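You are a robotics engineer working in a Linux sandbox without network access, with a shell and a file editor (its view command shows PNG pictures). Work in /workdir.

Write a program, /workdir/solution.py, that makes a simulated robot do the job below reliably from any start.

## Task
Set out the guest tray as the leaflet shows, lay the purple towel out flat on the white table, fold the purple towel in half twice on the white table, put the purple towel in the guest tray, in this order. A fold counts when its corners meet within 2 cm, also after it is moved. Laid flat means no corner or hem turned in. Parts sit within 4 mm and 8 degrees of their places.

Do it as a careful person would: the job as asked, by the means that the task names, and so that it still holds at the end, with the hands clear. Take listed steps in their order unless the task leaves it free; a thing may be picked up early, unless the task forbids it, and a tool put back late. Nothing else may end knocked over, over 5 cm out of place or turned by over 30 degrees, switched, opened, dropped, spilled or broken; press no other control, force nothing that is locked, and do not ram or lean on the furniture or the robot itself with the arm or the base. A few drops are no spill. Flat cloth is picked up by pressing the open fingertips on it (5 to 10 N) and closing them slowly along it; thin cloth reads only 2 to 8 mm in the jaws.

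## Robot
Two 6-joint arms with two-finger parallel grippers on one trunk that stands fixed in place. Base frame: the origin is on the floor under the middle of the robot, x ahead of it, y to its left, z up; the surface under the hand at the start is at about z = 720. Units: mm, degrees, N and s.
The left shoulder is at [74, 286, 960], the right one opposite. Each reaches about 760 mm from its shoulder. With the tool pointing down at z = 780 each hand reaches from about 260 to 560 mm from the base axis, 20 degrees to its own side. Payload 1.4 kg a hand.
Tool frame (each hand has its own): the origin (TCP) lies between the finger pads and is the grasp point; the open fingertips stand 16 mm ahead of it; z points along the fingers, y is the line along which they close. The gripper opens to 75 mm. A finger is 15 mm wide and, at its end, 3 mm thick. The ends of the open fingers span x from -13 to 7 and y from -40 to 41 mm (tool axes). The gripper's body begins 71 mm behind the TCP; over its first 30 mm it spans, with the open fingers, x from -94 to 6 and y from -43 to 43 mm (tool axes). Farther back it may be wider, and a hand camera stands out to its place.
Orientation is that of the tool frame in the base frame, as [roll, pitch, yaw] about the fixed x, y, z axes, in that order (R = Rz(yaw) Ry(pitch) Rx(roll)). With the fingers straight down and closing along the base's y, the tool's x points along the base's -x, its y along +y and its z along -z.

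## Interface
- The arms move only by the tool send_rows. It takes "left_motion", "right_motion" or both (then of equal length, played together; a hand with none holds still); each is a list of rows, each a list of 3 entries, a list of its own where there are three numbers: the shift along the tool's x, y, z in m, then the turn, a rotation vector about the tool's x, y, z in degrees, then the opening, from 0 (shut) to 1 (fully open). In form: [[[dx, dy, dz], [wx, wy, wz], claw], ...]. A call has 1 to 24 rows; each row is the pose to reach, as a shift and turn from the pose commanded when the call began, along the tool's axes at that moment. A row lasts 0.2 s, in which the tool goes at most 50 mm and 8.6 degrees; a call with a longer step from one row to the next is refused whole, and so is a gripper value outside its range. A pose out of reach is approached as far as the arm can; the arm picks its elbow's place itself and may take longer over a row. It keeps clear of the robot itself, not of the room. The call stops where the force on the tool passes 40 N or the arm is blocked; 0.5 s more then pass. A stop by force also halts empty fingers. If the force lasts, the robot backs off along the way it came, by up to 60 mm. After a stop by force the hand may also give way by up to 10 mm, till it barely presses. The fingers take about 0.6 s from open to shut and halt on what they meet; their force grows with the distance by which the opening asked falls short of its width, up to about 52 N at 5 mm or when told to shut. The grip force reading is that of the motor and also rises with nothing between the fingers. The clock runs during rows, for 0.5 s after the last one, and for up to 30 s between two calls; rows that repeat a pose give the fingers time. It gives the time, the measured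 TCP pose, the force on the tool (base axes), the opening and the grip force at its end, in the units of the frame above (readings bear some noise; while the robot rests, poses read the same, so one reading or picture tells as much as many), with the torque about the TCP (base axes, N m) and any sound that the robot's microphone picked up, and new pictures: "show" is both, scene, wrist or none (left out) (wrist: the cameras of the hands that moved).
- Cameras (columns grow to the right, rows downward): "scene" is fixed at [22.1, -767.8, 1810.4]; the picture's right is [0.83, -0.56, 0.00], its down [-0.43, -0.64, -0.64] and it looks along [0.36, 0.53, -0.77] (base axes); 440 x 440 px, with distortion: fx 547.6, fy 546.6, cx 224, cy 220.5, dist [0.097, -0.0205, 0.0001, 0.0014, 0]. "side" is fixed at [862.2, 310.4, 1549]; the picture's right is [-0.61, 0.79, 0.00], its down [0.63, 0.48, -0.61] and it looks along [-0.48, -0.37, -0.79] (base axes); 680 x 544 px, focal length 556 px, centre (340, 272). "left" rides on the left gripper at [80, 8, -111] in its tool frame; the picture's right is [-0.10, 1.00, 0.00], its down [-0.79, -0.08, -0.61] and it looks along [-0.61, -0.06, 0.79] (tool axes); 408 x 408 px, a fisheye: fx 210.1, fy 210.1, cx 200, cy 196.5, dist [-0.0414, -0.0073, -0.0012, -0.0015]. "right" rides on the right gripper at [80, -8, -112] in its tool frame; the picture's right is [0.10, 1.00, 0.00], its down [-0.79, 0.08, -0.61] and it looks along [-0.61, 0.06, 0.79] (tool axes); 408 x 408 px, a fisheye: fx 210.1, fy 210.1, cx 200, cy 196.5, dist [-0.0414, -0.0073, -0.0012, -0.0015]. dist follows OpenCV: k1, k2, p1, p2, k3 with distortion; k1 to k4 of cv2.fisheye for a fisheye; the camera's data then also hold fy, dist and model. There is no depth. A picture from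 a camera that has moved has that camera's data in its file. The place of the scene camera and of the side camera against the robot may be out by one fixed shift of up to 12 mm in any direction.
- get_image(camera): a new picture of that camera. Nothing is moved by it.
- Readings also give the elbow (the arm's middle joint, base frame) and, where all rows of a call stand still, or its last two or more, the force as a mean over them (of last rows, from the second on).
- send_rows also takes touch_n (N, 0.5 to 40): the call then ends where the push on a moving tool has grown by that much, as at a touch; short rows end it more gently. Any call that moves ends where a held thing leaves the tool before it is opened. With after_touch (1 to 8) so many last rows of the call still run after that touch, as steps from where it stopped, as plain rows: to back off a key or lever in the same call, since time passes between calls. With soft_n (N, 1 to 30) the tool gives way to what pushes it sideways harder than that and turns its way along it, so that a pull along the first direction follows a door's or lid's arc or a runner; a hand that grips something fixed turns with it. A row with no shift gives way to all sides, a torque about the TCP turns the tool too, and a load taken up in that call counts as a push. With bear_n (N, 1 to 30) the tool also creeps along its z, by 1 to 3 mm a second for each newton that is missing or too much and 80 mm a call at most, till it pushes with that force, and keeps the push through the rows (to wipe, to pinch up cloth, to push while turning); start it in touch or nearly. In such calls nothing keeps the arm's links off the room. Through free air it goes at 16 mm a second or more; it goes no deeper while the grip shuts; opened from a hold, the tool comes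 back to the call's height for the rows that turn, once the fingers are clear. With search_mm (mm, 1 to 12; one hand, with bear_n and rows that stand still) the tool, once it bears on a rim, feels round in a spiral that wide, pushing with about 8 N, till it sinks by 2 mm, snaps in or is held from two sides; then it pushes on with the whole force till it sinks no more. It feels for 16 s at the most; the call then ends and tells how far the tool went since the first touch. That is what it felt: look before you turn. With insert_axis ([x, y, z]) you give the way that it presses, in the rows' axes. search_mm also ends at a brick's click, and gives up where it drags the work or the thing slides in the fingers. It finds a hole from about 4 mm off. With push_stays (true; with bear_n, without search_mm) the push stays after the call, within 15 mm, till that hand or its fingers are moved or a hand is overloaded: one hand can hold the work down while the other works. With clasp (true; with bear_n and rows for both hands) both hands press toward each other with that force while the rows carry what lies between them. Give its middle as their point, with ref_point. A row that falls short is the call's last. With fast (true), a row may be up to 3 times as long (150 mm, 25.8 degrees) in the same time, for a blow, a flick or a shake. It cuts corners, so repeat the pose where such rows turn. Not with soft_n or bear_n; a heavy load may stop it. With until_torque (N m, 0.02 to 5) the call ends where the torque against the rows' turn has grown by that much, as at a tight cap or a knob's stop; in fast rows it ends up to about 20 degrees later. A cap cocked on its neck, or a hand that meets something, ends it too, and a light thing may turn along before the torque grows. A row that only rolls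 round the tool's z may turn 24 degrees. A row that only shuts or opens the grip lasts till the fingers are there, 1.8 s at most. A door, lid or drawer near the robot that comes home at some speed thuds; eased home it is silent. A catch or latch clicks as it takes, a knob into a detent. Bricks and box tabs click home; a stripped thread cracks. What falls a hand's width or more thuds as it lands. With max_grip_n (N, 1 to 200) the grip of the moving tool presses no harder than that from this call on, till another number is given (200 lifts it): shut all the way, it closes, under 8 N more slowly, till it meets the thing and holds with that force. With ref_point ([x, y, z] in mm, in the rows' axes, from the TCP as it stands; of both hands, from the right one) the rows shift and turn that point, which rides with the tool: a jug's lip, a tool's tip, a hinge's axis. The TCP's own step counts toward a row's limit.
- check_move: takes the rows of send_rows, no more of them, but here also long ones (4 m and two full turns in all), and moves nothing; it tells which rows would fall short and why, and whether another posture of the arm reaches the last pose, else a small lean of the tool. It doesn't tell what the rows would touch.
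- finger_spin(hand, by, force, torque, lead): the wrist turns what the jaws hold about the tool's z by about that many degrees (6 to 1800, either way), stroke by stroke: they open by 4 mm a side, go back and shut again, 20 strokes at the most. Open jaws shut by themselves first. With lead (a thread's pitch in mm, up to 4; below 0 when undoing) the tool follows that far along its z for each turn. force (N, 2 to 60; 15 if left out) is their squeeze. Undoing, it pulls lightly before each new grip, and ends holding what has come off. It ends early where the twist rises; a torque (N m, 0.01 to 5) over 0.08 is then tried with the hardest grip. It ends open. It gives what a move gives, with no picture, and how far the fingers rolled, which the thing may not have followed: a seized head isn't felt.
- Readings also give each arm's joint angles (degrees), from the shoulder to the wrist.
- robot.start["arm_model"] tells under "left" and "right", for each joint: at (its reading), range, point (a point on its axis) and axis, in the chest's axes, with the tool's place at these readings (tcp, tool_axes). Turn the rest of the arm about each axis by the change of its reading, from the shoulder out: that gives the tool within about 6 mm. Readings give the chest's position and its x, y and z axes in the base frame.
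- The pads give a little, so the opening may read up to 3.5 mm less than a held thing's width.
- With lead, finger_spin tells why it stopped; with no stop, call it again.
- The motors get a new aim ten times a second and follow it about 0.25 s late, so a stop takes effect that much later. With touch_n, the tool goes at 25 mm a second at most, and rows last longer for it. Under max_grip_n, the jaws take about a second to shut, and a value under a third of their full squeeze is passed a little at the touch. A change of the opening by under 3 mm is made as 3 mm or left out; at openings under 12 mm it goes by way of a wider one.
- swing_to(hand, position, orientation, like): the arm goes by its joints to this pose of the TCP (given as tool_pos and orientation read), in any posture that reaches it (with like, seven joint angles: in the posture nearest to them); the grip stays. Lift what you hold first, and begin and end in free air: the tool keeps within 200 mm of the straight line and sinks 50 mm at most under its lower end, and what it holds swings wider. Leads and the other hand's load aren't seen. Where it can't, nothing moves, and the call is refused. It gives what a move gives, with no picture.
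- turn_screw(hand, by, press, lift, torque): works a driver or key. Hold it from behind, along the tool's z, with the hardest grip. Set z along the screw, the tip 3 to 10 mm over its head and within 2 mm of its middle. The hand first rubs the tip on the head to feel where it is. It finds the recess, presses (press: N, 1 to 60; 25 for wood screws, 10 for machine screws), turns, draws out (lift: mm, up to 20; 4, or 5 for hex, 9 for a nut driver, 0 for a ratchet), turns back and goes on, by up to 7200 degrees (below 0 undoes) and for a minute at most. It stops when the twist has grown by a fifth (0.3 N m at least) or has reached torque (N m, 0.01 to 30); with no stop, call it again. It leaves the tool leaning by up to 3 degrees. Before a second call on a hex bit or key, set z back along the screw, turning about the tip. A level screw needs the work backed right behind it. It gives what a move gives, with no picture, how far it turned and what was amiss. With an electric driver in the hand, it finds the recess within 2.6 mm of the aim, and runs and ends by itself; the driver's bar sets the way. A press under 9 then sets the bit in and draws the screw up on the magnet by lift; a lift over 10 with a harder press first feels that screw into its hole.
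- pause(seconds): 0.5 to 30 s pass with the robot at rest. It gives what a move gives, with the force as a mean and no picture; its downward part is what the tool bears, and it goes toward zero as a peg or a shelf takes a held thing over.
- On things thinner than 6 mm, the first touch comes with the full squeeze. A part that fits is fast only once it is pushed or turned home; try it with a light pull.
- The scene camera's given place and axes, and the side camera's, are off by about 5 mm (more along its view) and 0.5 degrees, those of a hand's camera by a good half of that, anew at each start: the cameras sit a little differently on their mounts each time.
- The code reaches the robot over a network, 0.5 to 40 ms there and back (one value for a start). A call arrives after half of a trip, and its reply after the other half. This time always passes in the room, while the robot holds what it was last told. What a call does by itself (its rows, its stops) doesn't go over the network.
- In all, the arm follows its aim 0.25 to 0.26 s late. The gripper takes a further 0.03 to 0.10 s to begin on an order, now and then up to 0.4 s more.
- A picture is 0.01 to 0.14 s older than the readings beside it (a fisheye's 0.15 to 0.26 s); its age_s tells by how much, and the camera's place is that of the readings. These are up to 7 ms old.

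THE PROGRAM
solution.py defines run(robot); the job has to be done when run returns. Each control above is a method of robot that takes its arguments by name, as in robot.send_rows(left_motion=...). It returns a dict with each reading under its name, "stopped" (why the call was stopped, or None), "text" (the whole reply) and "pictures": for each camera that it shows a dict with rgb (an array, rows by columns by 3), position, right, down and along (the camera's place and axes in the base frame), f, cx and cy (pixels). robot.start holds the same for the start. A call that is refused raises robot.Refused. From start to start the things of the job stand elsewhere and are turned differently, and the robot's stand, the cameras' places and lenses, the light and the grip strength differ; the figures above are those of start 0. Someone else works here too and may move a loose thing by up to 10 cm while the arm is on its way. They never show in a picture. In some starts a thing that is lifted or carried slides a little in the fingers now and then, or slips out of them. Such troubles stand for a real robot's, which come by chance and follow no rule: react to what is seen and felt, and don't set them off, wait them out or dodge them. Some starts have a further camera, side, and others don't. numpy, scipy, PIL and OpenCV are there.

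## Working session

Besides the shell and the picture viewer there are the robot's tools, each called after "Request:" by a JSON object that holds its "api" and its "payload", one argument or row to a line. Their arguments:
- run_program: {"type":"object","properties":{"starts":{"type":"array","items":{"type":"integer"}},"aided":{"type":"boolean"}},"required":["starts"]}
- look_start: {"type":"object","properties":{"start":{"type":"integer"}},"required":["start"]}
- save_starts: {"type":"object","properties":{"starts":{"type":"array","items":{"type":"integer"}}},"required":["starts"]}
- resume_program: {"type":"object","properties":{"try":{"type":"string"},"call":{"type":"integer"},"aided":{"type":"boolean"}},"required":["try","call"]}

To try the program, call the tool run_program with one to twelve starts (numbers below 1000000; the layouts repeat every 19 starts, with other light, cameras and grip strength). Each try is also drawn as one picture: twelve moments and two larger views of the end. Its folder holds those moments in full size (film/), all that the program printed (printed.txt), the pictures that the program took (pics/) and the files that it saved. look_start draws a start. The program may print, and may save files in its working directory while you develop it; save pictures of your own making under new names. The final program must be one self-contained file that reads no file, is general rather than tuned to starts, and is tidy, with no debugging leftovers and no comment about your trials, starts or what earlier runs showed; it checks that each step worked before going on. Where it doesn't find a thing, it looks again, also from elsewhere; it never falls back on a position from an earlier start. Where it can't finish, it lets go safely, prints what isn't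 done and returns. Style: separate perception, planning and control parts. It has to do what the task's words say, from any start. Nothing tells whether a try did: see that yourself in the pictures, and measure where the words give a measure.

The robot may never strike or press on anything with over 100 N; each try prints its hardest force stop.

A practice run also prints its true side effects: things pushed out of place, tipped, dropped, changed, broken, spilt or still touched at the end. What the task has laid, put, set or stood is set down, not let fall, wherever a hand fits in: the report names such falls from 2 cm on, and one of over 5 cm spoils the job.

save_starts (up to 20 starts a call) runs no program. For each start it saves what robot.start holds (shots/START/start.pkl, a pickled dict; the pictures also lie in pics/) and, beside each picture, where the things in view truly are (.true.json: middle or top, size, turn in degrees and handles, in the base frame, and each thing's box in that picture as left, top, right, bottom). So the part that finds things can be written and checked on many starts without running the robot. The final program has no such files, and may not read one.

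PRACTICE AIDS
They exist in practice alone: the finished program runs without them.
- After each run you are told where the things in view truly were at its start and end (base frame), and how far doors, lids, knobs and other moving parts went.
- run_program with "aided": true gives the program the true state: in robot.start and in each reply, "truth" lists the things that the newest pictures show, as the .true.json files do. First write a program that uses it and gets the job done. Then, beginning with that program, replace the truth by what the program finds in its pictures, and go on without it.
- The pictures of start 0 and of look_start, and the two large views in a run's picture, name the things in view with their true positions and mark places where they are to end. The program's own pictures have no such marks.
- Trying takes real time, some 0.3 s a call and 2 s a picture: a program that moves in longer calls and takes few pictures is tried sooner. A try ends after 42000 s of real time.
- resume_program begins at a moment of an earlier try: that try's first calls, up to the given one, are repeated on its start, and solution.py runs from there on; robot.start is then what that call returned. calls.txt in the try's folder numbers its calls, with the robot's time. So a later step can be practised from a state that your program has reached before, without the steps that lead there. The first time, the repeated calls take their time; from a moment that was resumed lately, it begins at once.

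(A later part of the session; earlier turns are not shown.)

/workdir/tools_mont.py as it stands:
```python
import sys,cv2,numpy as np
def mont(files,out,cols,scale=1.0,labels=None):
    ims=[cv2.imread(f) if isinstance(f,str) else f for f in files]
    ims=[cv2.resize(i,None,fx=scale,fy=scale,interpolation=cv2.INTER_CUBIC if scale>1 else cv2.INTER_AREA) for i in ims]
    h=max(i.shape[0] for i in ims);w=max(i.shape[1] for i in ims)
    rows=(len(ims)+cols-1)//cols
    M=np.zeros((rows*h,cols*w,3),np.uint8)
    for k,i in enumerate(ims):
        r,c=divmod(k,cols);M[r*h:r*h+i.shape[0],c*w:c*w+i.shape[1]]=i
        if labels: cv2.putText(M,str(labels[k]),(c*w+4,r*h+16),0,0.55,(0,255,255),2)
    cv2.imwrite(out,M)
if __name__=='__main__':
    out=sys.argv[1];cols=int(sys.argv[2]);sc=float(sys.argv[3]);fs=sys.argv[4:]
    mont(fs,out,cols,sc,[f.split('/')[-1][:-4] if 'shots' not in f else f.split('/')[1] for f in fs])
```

```bash
cd /workdir && cat src/m_towel.py src/i_towel_plan.py exp/e22.py
```

```text
# =============================================================================
# The job: the towel
# =============================================================================

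PINCH_PRESS = 8.0
PULL_PRESS = 5.0
TOUCH_PRESS = 2.0
LEAST_CLOTH = {1: 1.5, 2: 5.0, 4: 14.5}


class TowelWork:
    def __init__(self, body, scene):
        self.body, self.scene = body, scene
        self.left, self.right = body.left, body.right
        self.place = Workplace(scene.board)

    def park_right(self):
        arm = self.right
        arm.move(in_reach(arm.model, at_height(arm.pose.p, max(arm.pose.p[2], 870)), arm.pose.yaw - 180),
                 in_reach(arm.model, (330, self.place.board_side - 190, 920), 50.0))

    def park_right_far(self):
        self.right.move(in_reach(self.right.model, (200, -560, 950), -40.0))

    def survey(self, layers, xs):
        """The towel's outline, seen by the left hand from above these x; once more from higher up if need be."""
        arm, views = self.left, []
        for z, sideways in ((930, 0), (990, 50), (990, -50)):
            for x in sorted(xs, key=lambda x: abs(x - arm.pose.p[0])):
                y = self.place.middle + (30 if layers < 2 else 0) + sideways
                arm.move(in_reach(arm.model, (x, y, z), 0.0), opening=0, dwell=2)
                views.append(self.scene.look(arm))
            towel = find_towel(ClothSight(*views), TABLE + layers * LAYER, *self.place.bounds)
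            if towel is not None:
                trace("survey", towel.corners.astype(int).tolist(), towel.lengths, towel.widths, truth=True)  #dev
                self.sight = ClothSight(*views)
                return towel
        raise Trouble("the towel isn't found")

    def lay_flat(self):
        for _ in range(8):
            towel = self.survey(1, (340, 520))
            pulls = flattening_pulls(towel, self.place)
            if not pulls:
                return towel
            self.draw(next((pull for pull in pulls if pull.room(self.left.model) > 3), pulls[-1]))
        raise Trouble("the towel doesn't lie flat")

    def turn_doubled(self, towel):
        for _ in range(6):
            pull = next_turn(towel, self.place)
            if pull is None:
                return towel
            self.draw(pull, 2)
            towel = self.survey(2, (350, 480))
        raise Trouble("the towel isn't turned for its second fold")

    def draw(self, pull, layers=1, force=PULL_PRESS, opening=FULL_OPENING):
        arm = self.left
        touch = pull.poses(arm.model, TABLE + 2 * layers)[0]
        arm.move(touch.shifted(UP * 70), touch.shifted(UP * 14), opening=opening)
        self.press({arm: touch}, force)
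        z = TABLE + 2 * layers + arm.stand.p[2] - touch.p[2]
        arm.move(*pull.poses(arm.model, z)[1:], stride=20, swing=4, dwell=1)
        trace("drawn", *[(s[0], round(s[1])) for s in (pull.stations[0], pull.stations[-1])], arm.tip, arm.force, "z", round(z))  #dev
        arm.shift(UP * 6, rows=2, press=0)
        arm.shift(UP * 50)

    def press(self, poses, force):
        """Sets the fingertips down lightly at these poses, and then presses with about this force."""
        self.body.move({arm: [pose] for arm, pose in poses.items()}, rows=3, dwell=1, press=TOUCH_PRESS)
        trace("touched", *[(arm.tip, arm.force) for arm in poses])  #dev
        for _ in range(3):
            self.body.move({arm: [at_level(pose, arm.pose.p[2] - 1)] for arm, pose in poses.items()}, rows=2, press=force)
            trace("pressed", *[(arm.tip, arm.force) for arm in poses])  #dev
            if all(abs(arm.force[2] - force) < 2.5 or abs(arm.pose.p[2] - 1 - arm.stand.p[2]) < 1 for arm in poses):
                return

    def pinch(self, arms, shift):
        """Shuts the pressed fingertips slowly, while the hands move by `shift`."""
        goals = {arm: [arm.stand.shifted(at_height(shift, 0))] for arm in arms}
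        for _ in range(3):
            rows = max(2, round(max(arm.aim.opening for arm in arms) / 8))
            if not self.body.move(goals, rows=rows, dwell=1, opening=0, press=PINCH_PRESS):
                break
            for arm in arms:
                arm.aim.opening = arm.width
        trace("pinched", *[(arm.tip, arm.force, arm.width) for arm in arms])  #dev
        self.body.shift(arms, UP * 4, rows=2, opening=0, press=0)

    def take_edge(self, fold):
        for end in reversed(fold.ends):
            pose = fold.pinch_pose(end)
            end.arm.move(pose.shifted(UP * 90), pose.shifted(UP * 30), opening=fold.opening, dwell=2)
        ends = fold.ends
        for _ in range(3):
            for end in ends:
                lines = ClothSight(end.arm.picture()).corner(end.corner, -fold.way, fold.side(end), fold.top, 22.0, fold.hems)
                trace("corner", end.corner, lines and lines[0].meet(lines[1]), truth=True)  #dev
                if lines is not None:
                    end.corner = lines[0].meet(lines[1])
            poses = {end.arm: fold.pinch_pose(end) for end in ends}
            self.body.move({arm: [pose.shifted(UP * 10)] for arm, pose in poses.items()}, rows=2)
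            self.body.settle({arm: pose.shifted(UP * 10) for arm, pose in poses.items()}, tolerance=2.0, tries=1)
            self.press(poses, PINCH_PRESS)
            for arm in poses:
                if fold.layers == 1 and arm.force[2] > 4:
                    trace("touch", arm.side, round(arm.tip[2], 1), arm.force)  #dev
                    arm.learn_touch(TABLE + 1)
            self.pinch(list(poses), fold.way * fold.opening / 4)
            ends = [end for end in ends if end.arm.width < LEAST_CLOTH[fold.layers]]
            if not ends or _ == 2:
                return
            self.body.shift([end.arm for end in ends], UP * -3, rows=2, press=PULL_PRESS)
            self.spread({end.arm: poses[end.arm] for end in ends}, fold.opening)
        raise Trouble("the towel's edge isn't in the fingers")

    def spread(self, poses, opening):
        """Undoes a pinch: the fingers open while they press, back to where they stood, and rise."""
        self.body.move({arm: [at_level(pose, arm.stand.p[2])] for arm, pose in poses.items()}, rows=7, dwell=1, opening=opening)
        trace("spread", *[(arm.tip, arm.force) for arm in poses])  #dev
        self.body.shift(list(poses), UP * 7, rows=2, press=0)
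        self.body.move({arm: [pose.shifted(UP * 32)] for arm, pose in poses.items()}, dwell=2)

    def find_goals(self, fold, reach):
        sights = {}
        for end in fold.ends:
            sights[end] = ClothSight(end.arm.picture())
            lines = sights[end].corner(end.goal, fold.way, fold.side(end), fold.top, reach, fold.hems)
            trace("goal", end.goal, lines and lines[0].meet(lines[1]), truth=end is fold.ends[-1])  #dev
            if lines is not None:
                end.goal = lines[0].meet(lines[1])
        fold.square_to_goals()
        return sights

    def shortfall(self, fold, end, sight):
        """By how much the edge would stay short of its goal if it were laid down now."""
        ahead = (end.goal - end.arm.tip[:2]) @ fold.way
        inside = end.goal - fold.side(end) * 45
        loop = sight.edge(inside - fold.way * fold.length / 2, -fold.way, 60.0, fold.top + 3 * fold.layers, 30.0)
        by_loop = loop and 2 * (-loop.beyond(inside) - fold.length / 2 + 4)
        expected = 2 * STRIPE_PITCH + (0.8 * by_loop if loop else 15)
        stripe = fold.layers == 1 and sight.stripe(inside - fold.way * expected, fold.way, 60.0, fold.top + 6, 24.0) or None
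        by_stripe = stripe and stripe.beyond(inside) - 2 * STRIPE_PITCH
        trace("short", end.arm.side, "loop", by_loop and round(by_loop, 1), "stripe", by_stripe and round(by_stripe, 1), "tip", round(ahead), round((end.goal - end.arm.tip[:2]) @ fold.side(end)), round(end.arm.tip[2]), "w", end.arm.width)  #dev
        if stripe is None:
            return ahead - end.hover
        return (1 - end.trust) * (ahead - end.hover) + end.trust * (by_stripe - TUNE["stripe", end.flank])

    def fold(self, fold):
        self.take_edge(fold)
        self.body.move(fold.raised(), stride=24, swing=6, dwell=2)
        self.find_goals(fold, 45.0)
        self.body.move({end.arm: fold.arc(end) for end in fold.ends}, stride=22, swing=6, dwell=2)
        for reach in (26.0, 14.0, 14.0):
            sights = self.find_goals(fold, reach)
            missing = {end: self.shortfall(fold, end, sights[end]) for end in fold.ends}
            short = {end: (end.goal - end.arm.tip[:2]) @ fold.way - np.clip(missing[end], -8, 20) for end in fold.ends}
            if max(missing.values()) < 8 or fold.layers == 2:
                break
            self.body.move({end.arm: [fold.pose(end, short[end] + max(3.0, -missing[end]), fold.hover)] for end in fold.ends}, rows=2, dwell=1)
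        if fold.layers == 2:
            short = {end: TUNE["tip", end.flank] + TUNE["on", 2] for end in fold.ends}
        self.body.move({end.arm: [fold.pose(end, short[end] - TUNE["on", fold.layers], TUNE["low", fold.layers])] for end in fold.ends}, rows=3, dwell=2)
        sights = self.find_goals(fold, 12.0)  #dev
        [self.shortfall(fold, end, sights[end]) for end in fold.ends]  #dev
        self.unroll([end.arm for end in fold.ends], fold.way)

    def unroll(self, arms, way):
        """Opens the fingers with the trailing one at rest, then lets that one sweep the tuck open."""
        self.body.move({arm: [arm.pose.shifted(at_height(way * TUNE["sweep"][0], 4))] for arm in arms}, rows=4, dwell=1, opening=44)
        self.body.move({arm: [arm.pose.shifted(at_height(way * TUNE["sweep"][1], 22)), arm.pose.shifted(at_height(way * TUNE["sweep"][1], 110))]
                        for arm in arms}, stride=20)

    def fold_once(self, towel):
        self.fold(Fold(towel, 1, self.place, self.left, self.right))
        self.park_right()
        return self.survey(2, (430,))

    def fold_again(self, towel):
        self.last = Fold(towel, 2, self.place, self.left, self.right)
        self.fold(self.last)
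        self.park_right()
        return self.survey(4, (410,))

    def carry(self, towel):
        arm = self.left
        self.park_right_far()
        carry = Carry(towel, self.scene.tray, arm.model)
        pose = carry.pinch_pose()
        arm.move(pose.shifted(UP * 100), pose.shifted(UP * 25), opening=FULL_OPENING, dwell=1)
        self.take_stack(pose, -towel.left)
        self.lay_stack(carry, carry.way_over(arm.pose, -towel.left))
        return carry

    def take_stack(self, pose, to_hems):
        arm = self.left
        for _ in range(3):
            arm.settle(pose.shifted(UP * 25), tolerance=2.0, tries=1)
            self.press({arm: pose}, PINCH_PRESS)
            self.pinch([arm], to_hems * TUNE["still"])
            if arm.width > LEAST_CLOTH[4] or _ == 2:
                break
            arm.shift(UP * -3, rows=2, press=PULL_PRESS)
            self.spread({arm: pose}, FULL_OPENING)
        arm.picture()  #dev
        trace("held", arm.tip, arm.width, truth=True)  #dev

    def lay_stack(self, carry, way_over):
        arm = self.left
        arm.move(*way_over, stride=26, swing=6, dwell=2)
        self.scene.look(arm)
        trace("over", arm.tip, arm.width, truth=True)  #dev
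        arm.move(*carry.way_down(), stride=16, swing=5, dwell=1)
        arm.picture()  #dev
        trace("down", arm.tip, arm.width, arm.force, truth=True)  #dev
        self.press({arm: carry.pose(0, 0)}, PULL_PRESS)
        self.spread({arm: carry.pose(-TUNE["still"], 0)}, FULL_OPENING)


# =============================================================================
# Planning: the towel
# =============================================================================

AHEAD, LEFT = vec(1.0, 0.0), vec(0.0, 1.0)


def turned(way, degrees):
    return turn([0, 0, degrees])[:2, :2] @ way


class Workplace:
    """Where the towel is worked on: left of the board, clear of the robot, in reach of both hands."""

    def __init__(self, board):
        self.board_side = board.p[1] + BOARD_HALF[1]
        self.right = float(np.clip(20.0, self.board_side + 45, self.board_side + 100))
        self.middle = self.right + TOWEL_WIDTH / 2
        self.near = max(240.0, board.p[0] - BOARD_HALF[0] - 10)
        self.far = 682.0
        self.fold_lines = {1: 292.0, 2: 312.0}
        self.turned = vec(428.0, self.middle - 20)
        self.bounds = vec(130.0, self.board_side - 120), vec(800.0, self.board_side + 520)


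class Pull:
    """Fingertips pressed on the cloth draw it along. They begin at `start`, and each leg adds stations."""

    def __init__(self, start, yaw):
        self.stations = [(start, yaw)]

    def by(self, shift, swing=0.0):
        start, yaw = self.stations[-1]
        count = math.ceil(max(norm(shift) / 45, abs(swing) / 12))
        self.stations += [(start + shift * k / count, yaw + swing * k / count) for k in range(1, count + 1)]
        return self

    def around(self, lever, swing):
        """Swings about the point that lies `lever` from the fingers."""
        start, yaw = self.stations[-1]
        for angle in np.linspace(0, swing, math.ceil(abs(swing) / 12) + 1)[1:]:
            self.stations.append((start + lever - turned(lever, angle), yaw + angle))
        return self

    def poses(self, model, z):
        poses = []
        for place, yaw in self.stations:
            clear_of_body = min(0.0, (place[0] - 295) * 0.3) * max(0.0, math.cos(math.radians(yaw)))
            poses.append(tips_level_at(model, at_height(place, z), yaw, clear_of_body))
        return poses

    def room(self, model):
        return min(model.room(pose) for pose in self.poses(model, TABLE))


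def flattening_pulls(towel, place):
    """Pulls that take the towel further toward lying flat in its place, the best first; none once it does."""
    far, near = (towel.far_right + towel.far_left) / 2, (towel.near_right + towel.near_left) / 2
    far_way = -left_of(unit(towel.far_left - towel.far_right))
    near_way = -left_of(unit(towel.near_left - towel.near_right))
    slack = TOWEL_LENGTH - towel.lengths
    misplaced = (min(towel.near_right[0], towel.near_left[0]) < 218 or towel.near_right[0] > place.near + 75
                 or abs(heading(near_way)) > 14 or not -30 < near[1] - place.middle < 45)
    if slack.max() < 14 and not misplaced:
        return []
    room_ahead = place.far - far[0]
    if slack.min() > 40 or misplaced:
        ends = [(far - far_way * 22, far_way, vec(place.far - 22, place.middle + 10)),
                (near + near_way * 22, near_way, vec(place.near + 10, place.middle))]
        return [Pull(start, heading(way)).by(end - start, -heading(way)) for start, way, end in ends[0 if room_ahead > 30 else 1:]]
    ends = [(near + near_way * 22, -towel.ahead), (far - far_way * 22, towel.ahead)]
    side = towel.left * (1 if slack[1] > slack[0] else -1)
    return [Pull(start + side * aside, heading(towel.ahead)).by(way * (slack.max() + 25))
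            for aside in (80, 40) for start, way in (ends if near[0] - place.near > room_ahead else ends[::-1])]


def tow(towel, swing, target):
    """The pull that turns the towel by `swing` and takes its middle nearest to the target.

    Drawn by one edge, the cloth follows like a trailer: it stays flat, and turns about a point beyond its middle.
    """
    choices = []
    for way, half in zip((towel.ahead, towel.left, -towel.ahead, -towel.left), np.tile(towel.half, 2)):
        hitch = half - 30
        pivot = 0.32 * norm(towel.half) ** 2 / hitch
        rest = target - towel.middle - pivot * (turned(way, swing) - way)
        drawn = way * np.clip(rest @ way, 0, 140)
        yaw = wrap(heading(way) + swing / 2 + 20, 180) - 20 - swing / 2
        choices.append((norm(rest - drawn), Pull(towel.middle + way * hitch, yaw).by(drawn).around(-way * (hitch + pivot), swing)))
    return min(choices, key=lambda choice: choice[0])[1]


def next_turn(towel, place):
    """The pull that takes the doubled towel further toward lying with its hems on the right; None once it does."""
    across_stripes = towel.ahead if towel.hems[0] else towel.left
    swing = -45 - wrap(heading(across_stripes) + 45, 180)
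    if abs(swing) > 65:
        return tow(towel, swing / 2, towel.middle + vec(38 if swing < 0 else -5, 90))
    off = towel.middle - place.turned
    if abs(swing) < 14 and min(towel.near_left[0], towel.near_right[0]) > 262 and off[0] < 50 and abs(off[1]) < 38:
        return None
    return tow(towel, swing, place.turned)


def tilted(pose, way, degrees):
    """Turned about its fingertips so that the finger toward `way` stands higher."""
    tips, rotation = pose.outward(UP * FINGERTIP), turn(vec(way[1], -way[0], 0) * degrees)
    return Pose(tips + rotation @ (pose.p - tips), rotation @ pose.R)


class End:
    """One end of the edge that a fold takes over, with the corner that it has to meet."""

    def __init__(self, arm, corner, flank, lean, inset, drift, hover, trust):
        self.arm, self.corner, self.flank, self.lean, self.inset, self.drift = arm, corner, flank, lean, inset, drift
        self.hover, self.trust = hover, trust
        self.goal = None


class Fold:
    """The near edge is pinched near both its ends, lifted, and laid over onto the far edge.

    One finger stands on the table and one on the cloth, `bite` from the edge. The tuck between them
    unrolls the way the edge is carried.
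    """

    def __init__(self, towel, layers, place, left, right):
        self.layers, self.hems, self.way = layers, towel.hems, towel.ahead
        self.length = TOWEL_LENGTH if layers == 1 else TOWEL_WIDTH
        self.bite = TUNE["bite", layers]
        self.opening = self.bite + TUNE["outside", layers]
        self.top = TABLE + layers * LAYER
        self.free = self.length / 2 - self.bite
        self.hover = 58.0 if layers == 1 else 48.0
        self.ends = [End(right, towel.near_right, -1, *TUNE["right", layers]), End(left, towel.near_left, 1, *TUNE["left", layers])]
        self.middle = towel.middle + self.way * (place.fold_lines[layers] - towel.middle[0]) / self.way[0]

    def side(self, end):
        return left_of(self.way) * end.flank

    @property
    def yaw(self):
        return heading(self.way) + 90

    def pinch_pose(self, end):
        middle = end.corner + self.way * (self.bite - self.opening / 2) - self.side(end) * end.inset
        level = tips_level_at(end.arm.model, at_height(middle, TABLE + self.layers), self.yaw, end.lean)
        return tilted(level, self.way, TUNE["tilt", self.layers])

    def raised(self):
        """Poses that lift the edge and draw the rest of the cloth till its middle is near the fold's line."""
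        span = norm(self.ends[0].arm.tip[:2] - self.ends[-1].arm.tip[:2]) + sum(end.inset for end in self.ends)
        poses = {}
        for end in self.ends:
            place = self.middle - self.way * 38 + self.side(end) * (span / 2 - end.inset)
            end.goal = place + self.way * (self.length / 2 + 38) + self.side(end) * end.inset
            high = tips_at(end.arm.model, at_height(place, TABLE + 1.42 * self.free - 19), self.yaw, end.lean)
            poses[end.arm] = [end.arm.pose.shifted(UP * 30), high]
        return poses

    def square_to_goals(self):
        self.way = left_of(unit(self.ends[0].goal - self.ends[1].goal))

    def pose(self, end, short, height):
        place = end.goal - self.way * short - self.side(end) * end.inset + left_of(self.way) * end.drift
        pose = tips_at(end.arm.model, at_height(place, self.top + height), self.yaw, end.lean)
        if self.layers == 1 and end.flank < 0:
            return pose.shifted(at_height(left_of(self.way) * TUNE["per lean"] * (lean_of(pose) - 21), 0))
        return pose

    def arc(self, end):
        """Keeps the lifted cloth just slack enough that the fold doesn't roll beyond the middle."""
        heights = np.linspace(self.free, self.hover, 4)
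        return [self.pose(end, height + self.bite + spare + TUNE['back', self.layers, end.flank], height) for height, spare in zip(heights, (22, 4, -8, -17))]


class Carry:
    """The folded towel is pinched from above near its closed end, hung from there, and laid into the bay.

    It is lifted toward its hems and set down away from them, so that the loose ends always trail.
    """

    LIFT = 190.0

    def __init__(self, towel, tray, model):
        self.model, self.towel = model, towel
        from_end = TUNE["tail"] + FULL_OPENING / 2
        self.grip = (towel.far_left + towel.near_left) / 2 - towel.left * from_end + towel.ahead * TUNE["across"]
        self.way, self.yaw = tray.R[:2, 0], tray.yaw - 90
        self.rest = tray.outward(at_height(BAY + vec(TOWEL_LENGTH / 4 - from_end - TUNE["still"] + 12, 8 - TUNE["across"]), TRAY_FLOOR + 11))
        self.lean = lean_of(tips_level_at(model, self.rest + at_height(self.way * TUNE["still"], 0), self.yaw))

    def pinch_pose(self):
        return tips_level_at(self.model, at_height(self.grip, TABLE + 11), heading(self.towel.ahead), min(self.lean, 25.0))

    def pose(self, short, height):
        aside = left_of(self.way) * TUNE["aside"] * max(short, 0) / TUNE["drag"]
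        return tips_at(self.model, self.rest + at_height(-self.way * short - aside, height), self.yaw, self.lean)

    def way_over(self, start, to_hems):
        lifts = [start.shifted(at_height(to_hems * along * TUNE["drag"], up * self.LIFT))
                 for along, up in ((0.0, 0.1), (0.5, 0.6), (0.8, 1.1))]
        return lifts + [self.pose(TUNE["drag"] + 12, 1.05 * self.LIFT)]

    def way_down(self):
        return [self.pose(along * TUNE["drag"], up * self.LIFT) for along, up in ((1.0, 0.8), (0.62, 0.55), (0.25, 0.27), (0.0, 0.06))]


def at_level(pose, z):
    return Pose(at_height(pose.p, z), pose.R)
#      still tail across drag aside
VAR=[(34,20,0,150,0),(34,20,0,170,0),(34,20,0,160,25),(34,30,-6,160,0),(0,30,0,160,0),(34,10,0,160,25)]
I={0:0,2:1,3:2,4:3,5:4,6:5,7:1,8:2,9:3,10:0,13:4,16:5}.get(START%19,0);v=VAR[I]
TUNE={("on",1):14,("on",2):12,("low",1):14,("low",2):14,"sweep":(22,15),('bite',1):30,('bite',2):44,('outside',1):18,('outside',2):18,**dict(zip(('still','tail','across','drag','aside'),v)),('stripe',1):7,('stripe',-1):3,'per lean':.35,
 ('right',1):(12,30,21,55,.4),('left',1):(0,20,-1,43,.85),('right',2):(25,26,-13,0,0),('left',2):(-20,26,-7,0,0),
 ('back',1,1):0,('back',1,-1):0,('back',2,-1):5,('back',2,1):1,('tip',-1):43,('tip',1):41,('tilt',1):0,('tilt',2):5}
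def fake_towel(rec,w,scene):
        C=[np.array(rec.truth['purple towel']['own_corners'])[:,:2]];p=w.place
        def rect(c,hx,hy,h=0,hems=(True,False)): return Outline([np.array(c)+turned(vec(a*hx,b*hy),h) for a,b in((1,-1),(1,1),(-1,1),(-1,-1))],1,hems)
        seq=[Outline(C[0],1,(True,False)),rect((p.near+205,p.middle),205,135),rect((394,p.middle),102,135),rect((432,p.middle+90),102,135,-43),rect(p.turned,135,102,4,(False,True))]+[rect((392,p.turned[1]),68,102,0,(False,True))]*5
        if C[0][:2,0].mean()<p.far-30: seq.insert(1,rect((p.far-120,p.middle),120,135))
        globals()['find_towel']=lambda *a:seq.pop(0)
        ClothSight.corner=ClothSight.edge=ClothSight.stripe=lambda *a,**k:None;scene.look=lambda a:a.picture()
def experiment(robot):
    rec,body,scene,L,R=begin(robot)
    w=TowelWork(body,scene)
    if rec.fake: fake_towel(rec,w,scene)
    say('variant',(-1,*v),'yb',w.place.board_side)
    w.park_right()
    t=w.lay_flat();rec.towel('FLAT')
    t=w.fold_once(t);rec.towel('FOLD1')
    t=w.turn_doubled(t);rec.towel('TURNED')
    t=w.fold_again(t);rec.towel('FOLD2');rec.state(body,scene)
    c=w.carry(t);L.picture();rec.towel('END')
    for k in range(2):
        TUNE['drag'],TUNE['aside']=((160,25),(145,0),(175,10))[(START+k)%3];say('again',TUNE['drag'],TUNE['aside'])
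        w.take_stack(c.pose(-TUNE['still'],0),-c.way);w.lay_stack(c,[L.pose.shifted(UP*20),c.pose(80,114),c.pose(TUNE['drag']+12,200)]);L.picture();rec.towel('END')
    L.move(c.pose(30,150),dwell=2);L.picture()
```

```bash
cd /workdir && cat dbg.py dry.py exp/trk.py; ls runs | tail -30
```

```text
from lib import *
import pickle,glob
from tools_mont import mont
np.set_printoptions(precision=1,suppress=True,linewidth=220)
def logs(run):
    f=open(glob.glob(f'/workdir/runs/{run}/log.pkl')[0],'rb');out=[]
    while True:
        try: out.append(pickle.load(f))
        except Exception: return out
class Done(Exception): pass
class Replay:
    Refused=Done
    def __init__(s,run): s.log=logs(run);s.start=s.log[0][2];s.n=0
    def __getattr__(s,name):
        def call(**kw):
            s.n+=1
            if s.n>=len(s.log) or s.log[s.n][0]!=name: raise Done(f'{s.n} {name}')
            return s.log[s.n][2]
        return call
def draw(view,points=None,sc=2,col=(0,255,255),im=None,px=None):
    if im is None: im=cv2.resize(np.clip(view.rgb[...,::-1],0,255).astype(np.uint8),None,fx=sc,fy=sc,interpolation=cv2.INTER_CUBIC)
    if points is not None: px=view.project(np.array(points))
    if px is not None:
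        for u in px.reshape(-1,2): cv2.circle(im,(int((u[0]+.5)*sc),int((u[1]+.5)*sc)),1,col,-1)
    return im
def views(run):
    """[(n, side, View, true corners, hand pose)] of a run that began with begin()"""
    import os
    fn=f'/workdir/tmp/v_{run}.pkl';log=logs(run)
    rp=Replay(run);body=Body(rp);scene=Scene(body);truth={}
    def tr(res):
        for t in res.get('truth',[]): truth[t['name']]=t
    tr(log[0][2])
    if os.path.exists(fn): saved=pickle.load(open(fn,'rb'))
    else:
        if truth: scene.tray=on_floor(truth['bamboo guest tray']['centre']);scene.board=scene.tray@on_floor(BOARD_MIDDLE)
        for n,(name,kw,res) in enumerate(log[:17]):
            if name=='get_image' and kw['camera'] in('left','right'):
                rp.n=n-1;scene.sight_tray(getattr(body,kw['camera']))
            elif n and 'clock' in res and 'left_tool_pos' in res: body.take(res)
        saved={a.side:(a.model.errors,a.mount.p,a.mount.R) for a in(body.left,body.right)};pickle.dump(saved,open(fn,'wb'))
    for a in(body.left,body.right): a.model.errors=saved[a.side][0];a.mount=Pose(*saved[a.side][1:])
    out=[]
    for n,(name,kw,res) in enumerate(log):
        tr(res)
        if 'left_joint angles' in res and name!='get_image': body.take(res)
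        if n>8 and name=='get_image' and kw['camera'] in('left','right'):
            a=getattr(body,kw['camera']);rp.n=n-1
            out.append((n,a.side,a.picture(),np.array(truth['purple towel']['own_corners']) if truth else None,a.pose))
    return out
def topdown(v,x0,x1,y0,y1,z=724,res=1.0):
    X,Y=np.meshgrid(np.arange(x1,x0,-res),np.arange(y1,y0,-res),indexing='ij');px=v.project(np.stack([X,Y,X*0+z],-1))
    im=np.clip(sample(v.rgb,px),0,255)*(0.3+0.7*v.shows(px))[...,None]
    return np.ascontiguousarray(im[...,::-1].astype(np.uint8)),(lambda p:(int((y1-p[1])/res),int((x1-p[0])/res)))
"""kinematic dry run: python dry.py start [start...]"""
import sys,os,json,glob,pickle,runpy
from lib import *
class Refused(Exception): pass
class Fake:
    Refused=Refused;fake=True
    def __init__(s,k):
        s.start=pickle.load(open(f'/workdir/shots/{k%19}/start.pkl','rb'));T={}
        for f in glob.glob(f'/workdir/shots/{k%19}/pics/*.true.json'):
            for t in json.load(open(f))['things']: T[t['name']]=t
        s.start['truth']=list(T.values());s.start['stopped']=None;s.r={k:v for k,v in s.start.items() if k!='truth'};s.m={h:ArmModel(s.start,h) for h in('left','right')}
    def send_rows(s,**kw):
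        r=dict(s.r);n=0
        for h in s.m:
            rows=kw.get(h+'_motion')
            if not rows: continue
            n=len(rows);assert n<=24
            p0=read_pose(r,h);last=Pose();q=s.m[h].joints_of(r,h)
            for d,w,g in rows:
                P=Pose(np.array(d)*1000,turn(w));st=last.step_to(P);assert norm(st[:3])<50 and norm(st[3:])<8.6,st;last=P
                qq=q;q=s.m[h].solve(p0@P,q,s.m[h].chain);assert q is not None,(h,qq,(p0@P).p,d);lim=s.m[h].limits
                if (q<lim[:,0]+2).any() or (q>lim[:,1]-2).any(): s.limit(h,q,(p0@P).p)
            P=p0@P;r[h+'_tool_pos']=P.p;r[h+'_orientation']=Rotation.from_matrix(P.R).as_euler('xyz',degrees=True);r[h+'_joint angles']=np.insert(q,2,0);r[h+'_gripper_width']=max(g*75,15.)
        r['clock']+=n*.2+.5;s.r=r;return r
    def limit(s,h,q,p):
        if s.r['clock']!=getattr(s,'lc',-1) and getattr(s,'nl',0)<3: print('   LIMIT',round(s.r['clock']),h,q.round(),p.round());s.nl=getattr(s,'nl',0)+1
        s.lc=s.r['clock']
    def pause(s,seconds): return s.r
    def get_image(s,camera): return {'pictures':{camera:s.start['pictures'][camera]}}
for k in map(int,sys.argv[1:]):
    d=f'/workdir/tmp/dry_start{k}';os.makedirs(d,exist_ok=True);os.chdir(d);print('=====',k)
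    runpy.run_path('/workdir/solution.py')['run'](Fake(k))
import sys;sys.path.insert(0,'/workdir/src')
from a_geometry import *
import pickle
np.set_printoptions(precision=2,suppress=True,linewidth=200)
class View:
    def __init__(s,pic):
        s.rgb=np.asarray(pic['rgb']);s.f=vec(pic['f'],pic.get('fy',pic['f']));s.c=vec(pic['cx'],pic['cy']);s.k=np.array(pic['dist'])
        U,_,Vt=np.linalg.svd(np.array([pic['right'],pic['down'],pic['along']]).T)
        s.read=Pose(pic['position'],U@Vt);s.pose=s.read
        s.im=s.rgb.astype(np.float32)
    def lens(s,Q):
        r=np.hypot(Q[...,0],Q[...,1])+1e-9;t=np.arctan2(r,Q[...,2]);t2=np.minimum(t*t,2.0);k=s.k
        d=t*(1+t2*(k[0]+t2*(k[1]+t2*(k[2]+t2*k[3]))))
        return Q[...,:2]*(d/r)[...,None]*s.f+s.c
    def project(s,P,pose=None): return s.lens((pose or s.pose).inward(P))
    def sight(s,uv):
        q=(np.asarray(uv,float)-s.c)/s.f;d=np.linalg.norm(q,axis=-1)+1e-9;t=d.copy();k=s.k
        for _ in range(8):
            t2=np.minimum(t*t,2.0);t=d/(1+t2*(k[0]+t2*(k[1]+t2*(k[2]+t2*k[3]))))
        return np.concatenate([q*(np.sin(t)/d)[...,None],np.cos(t)[...,None]],-1)
    def on_plane(s,uv,z):
        d=s.sight(uv)@s.pose.R.T
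        return s.pose.p+d*((z-s.pose.p[2])/np.minimum(d[...,2],-1e-3))[...,None]
def sample(im,uv):
    sh=uv.shape[:-1];m=uv.reshape(-1,1,2).astype(np.float32) if uv.ndim!=3 else uv.astype(np.float32)
    if m.shape[0]>30000: m=uv.reshape(-1,2);return np.concatenate([sample(im,m[i:i+30000]) for i in range(0,len(m),30000)]).reshape(sh+im.shape[2:])
    return cv2.remap(im,m,None,cv2.INTER_LINEAR,borderMode=cv2.BORDER_REPLICATE).reshape(sh+im.shape[2:])
def load(run,tag=None):
    out=[]
    for t,r in pickle.load(open(f'/workdir/runs/{run}/log.pkl','rb')):
        if tag and t!=tag: continue
        for h in('left','right'):
            if h in r['pictures']:
                v=View(r['pictures'][h]);v.hand=h;v.r=r;v.tool=Pose(r[h+'_tool_pos'],Rotation.from_euler('xyz',r[h+'_orientation'],degrees=True).as_matrix());v.w=r[h+'_gripper_width'];v.q=np.array(r[h+'_joint angles']);out.append(v)
    return out
GEO=dict(rx0=-96.,rx1=-32.,rx2=32.,rx3=96.,ry=-61.5,rr=17.9,rz=748.,jx=63.8,jy=-114.1,jr=26.7,jz=746.2,div=-36.1,bx=-10.2,by=-77.5)
def model(G=GEO):
    P=[];N=[];W=[];K=[]
    def seg(a,b,z,w,k,n=None,step=6):
        a=vec(*a);b=vec(*b);m=int(norm(b-a)/step);d=unit(b-a)
        for t in (np.arange(m)+.5)/m: P.append([*(a+(b-a)*t),z]);N.append([d[1],-d[0],0]);W.append(w);K.append(k)
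    def ring(c,r,z,k):
        for a in np.arange(0,360,12): d=direction(a);P.append([*(vec(*c)+d*r),z]);N.append([*d,0]);W.append(1.5);K.append(k)
    seg((-131,-145),(-131,145),754,3,0);seg((131,-145),(131,145),754,3,1);seg((-126,-150),(126,-150),754,3,2);seg((-126,150),(126,150),754,3,3);seg((-126,G['div']),(126,G['div']),754,3,4)
    for i in range(4): ring((G[f'rx{i}'],G['ry']),G['rr'],G['rz'],5+i)
    ring((G['jx'],G['jy']),G['jr'],G['jz'],9)
    x,y=G['bx'],G['by'];c=[(x-165,y-240),(x+165,y-240),(x+165,y+240),(x-165,y+240)]
    for i in range(4): seg(c[i],c[(i+1)%4],728,0,10+i,step=10)
    return map(np.array,(P,N,W,K))
def prep(v):
    if hasattr(v,'F'): return
    im=v.im;hsv=cv2.cvtColor(cv2.GaussianBlur(v.rgb,(0,0),1),cv2.COLOR_RGB2HSV).astype(float);H,S,Vv=hsv[...,0]*2,hsv[...,1]/255,hsv[...,2]
    v.wood=((H>18)&(H<46)&(S>0.36)&(Vv>45)).astype(np.float32);v.green=((H>85)&(H<185)&(S>0.12)&(Vv>30)&(Vv<140)).astype(np.float32)
    v.F=im[...,0]-0.7*im[...,2];v.L=im.mean(2)
    dark=((Vv<72)&(S<0.22)).astype(np.uint8)
    n,lab=cv2.connectedComponents(cv2.morphologyEx(dark,cv2.MORPH_OPEN,np.ones((3,3))));hand=lab==lab[360,200]
    yy,xx=np.mgrid[:408,:408];out=np.hypot(xx-v.c[0],yy-v.c[1])>208
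    v.bad=cv2.dilate((hand|out).astype(np.uint8),np.ones((5,5))).astype(np.float32);v.bad[:3]=v.bad[-3:]=1;v.bad[:,:3]=v.bad[:,-3:]=1
def jac(v,P,pose):
    uv=v.project(P,pose);J=np.stack([(v.project(P,pose.nudged(np.eye(6)[i]*.1))-uv)/.1 for i in range(6)],-1);return uv,J
def measure(v,P,N,W,pose,rng):
    uv=v.project(P,pose);T=np.cross(N,UP);t=v.project(P+T,pose)-uv;t/=np.linalg.norm(t,axis=1)[:,None]+1e-9
    n=np.c_[t[:,1],-t[:,0]];s=np.sum((v.project(P+N,pose)-uv)*n,1);n*=np.sign(s)[:,None];s=np.abs(s)
    d=np.arange(-rng,rng+.01,.25);base=uv[:,None]+n[:,None]*d[None,:,None]
    w=np.maximum(W*s,0.9)
    def at(im,off): return sum(sample(im,base+(n*off[:,None]+t*k)[:,None]) for k in(-1,0,1))/3
    a=at(v.F,w-.8)-at(v.F,w+.9);b=at(v.F,-w+.8)-at(v.F,-w-.9)
    stripe=2*np.sqrt(np.maximum(a+3,0)*np.maximum(b+3,0))-6
    o=np.ones(len(P));edge=(at(v.L,o)-at(v.L,-o))*.4*(at(v.green,-3*o)>.3)
    sc=np.where((W>0)[:,None],stripe*(sample(v.wood,base)>.3),edge)
    sc=np.minimum(sc,60)*np.exp(-.5*(d/(rng*1.2))**2) if rng>3 else sc
    k=sc.argmax(1);i=np.arange(len(P));best=sc[i,k]
    ok=(best>5)&(k>0)&(k<len(d)-1)&(sample(v.bad,uv)<.1)&(sample(v.bad,base[i,k])<.1)&(pose.inward(P)[:,2]>20)
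    return n,d[k],ok,sample(v.bad,uv)<.1
def fine(v,P,N,W,pose,ranges=(10,7,5,3,2,2),sig=vec(30,30,30,5,5,5)):
    p0=pose
    for rng in ranges:
        n,d,ok,vis=measure(v,P,N,W,pose,rng);uv,J=jac(v,P,pose);A=np.einsum('ni,nij->nj',n,J)[ok];r=d[ok];x=np.zeros(6);off=p0.step_to(pose)
        w0=np.where(W[ok]>0,1,.3)
        for c in(rng,rng/2,rng/4,rng/5):
            w=w0/(1+((r-A@x)/c)**2)**2;H=A.T@(A*w[:,None])+np.diag(1/sig**2);x=np.linalg.solve(H,A.T@(w*r)-off/sig**2)
        pose=pose.nudged(x)
    res=r-A@x;return pose,dict(n=int((abs(res)<.7).sum()),vis=int(vis.sum()),rms=float(np.sqrt(np.mean(res[abs(res)<1]**2))),H=H,ok=ok,res=res,A=A)
def coarse(v,T,pose):
    g=np.stack(np.meshgrid(np.arange(-215,200,10.),np.arange(-360,210,10.)),-1).reshape(-1,2)
    tray=(abs(g[:,0])<134)&(abs(g[:,1])<153);board=(abs(g[:,0]+10)<165)&(abs(g[:,1]+78)<240)&~tray
    P=np.c_[g+T,np.where(tray,750,np.where(board,728,720))];p0=pose
    for sg in(10,5,2.5):
        ok=cv2.GaussianBlur(1-v.bad,(0,0),sg)+1e-3
        Wd=cv2.GaussianBlur(v.wood*(1-v.bad),(0,0),sg)/ok;Gr=cv2.GaussianBlur(v.green*(1-v.bad),(0,0),sg)/ok
        vis=sample(v.bad,v.project(P,pose))<.1
        def f(x):
            uv=v.project(P[vis],p0.nudged(x));return np.r_[sample(Wd,uv)-tray[vis],sample(Gr,uv)-board[vis],x/vec(15,15,10,5,5,5)]
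        x=p0.step_to(pose)
        for it in range(6):
            r=f(x);J=np.stack([(f(x+e)-f(x-e))/2/e.sum() for e in np.diag([2,2,2,.5,.5,.5])],1);x=x-np.linalg.solve(J.T@J,J.T@r)
        pose=p0.nudged(x)
    return pose
def draw(v,P,pose,sc=2,col=(0,255,255)):
    im=cv2.resize(v.rgb[...,::-1],None,fx=sc,fy=sc,interpolation=cv2.INTER_CUBIC)
    for u in v.project(P,pose): cv2.circle(im,(int((u[0]+.5)*sc),int((u[1]+.5)*sc)),1,col,-1)
    return im
023_start18
023_start2
023_start3
023_start5
023_start7
023_start9
024_start0
024_start10
024_start13
024_start16
024_start2
024_start3
024_start4
024_start5
024_start6
024_start7
024_start8
024_start9
025_start0
025_start10
025_start13
025_start16
025_start2
025_start3
025_start4
025_start5
025_start6
025_start7
025_start8
025_start9
```

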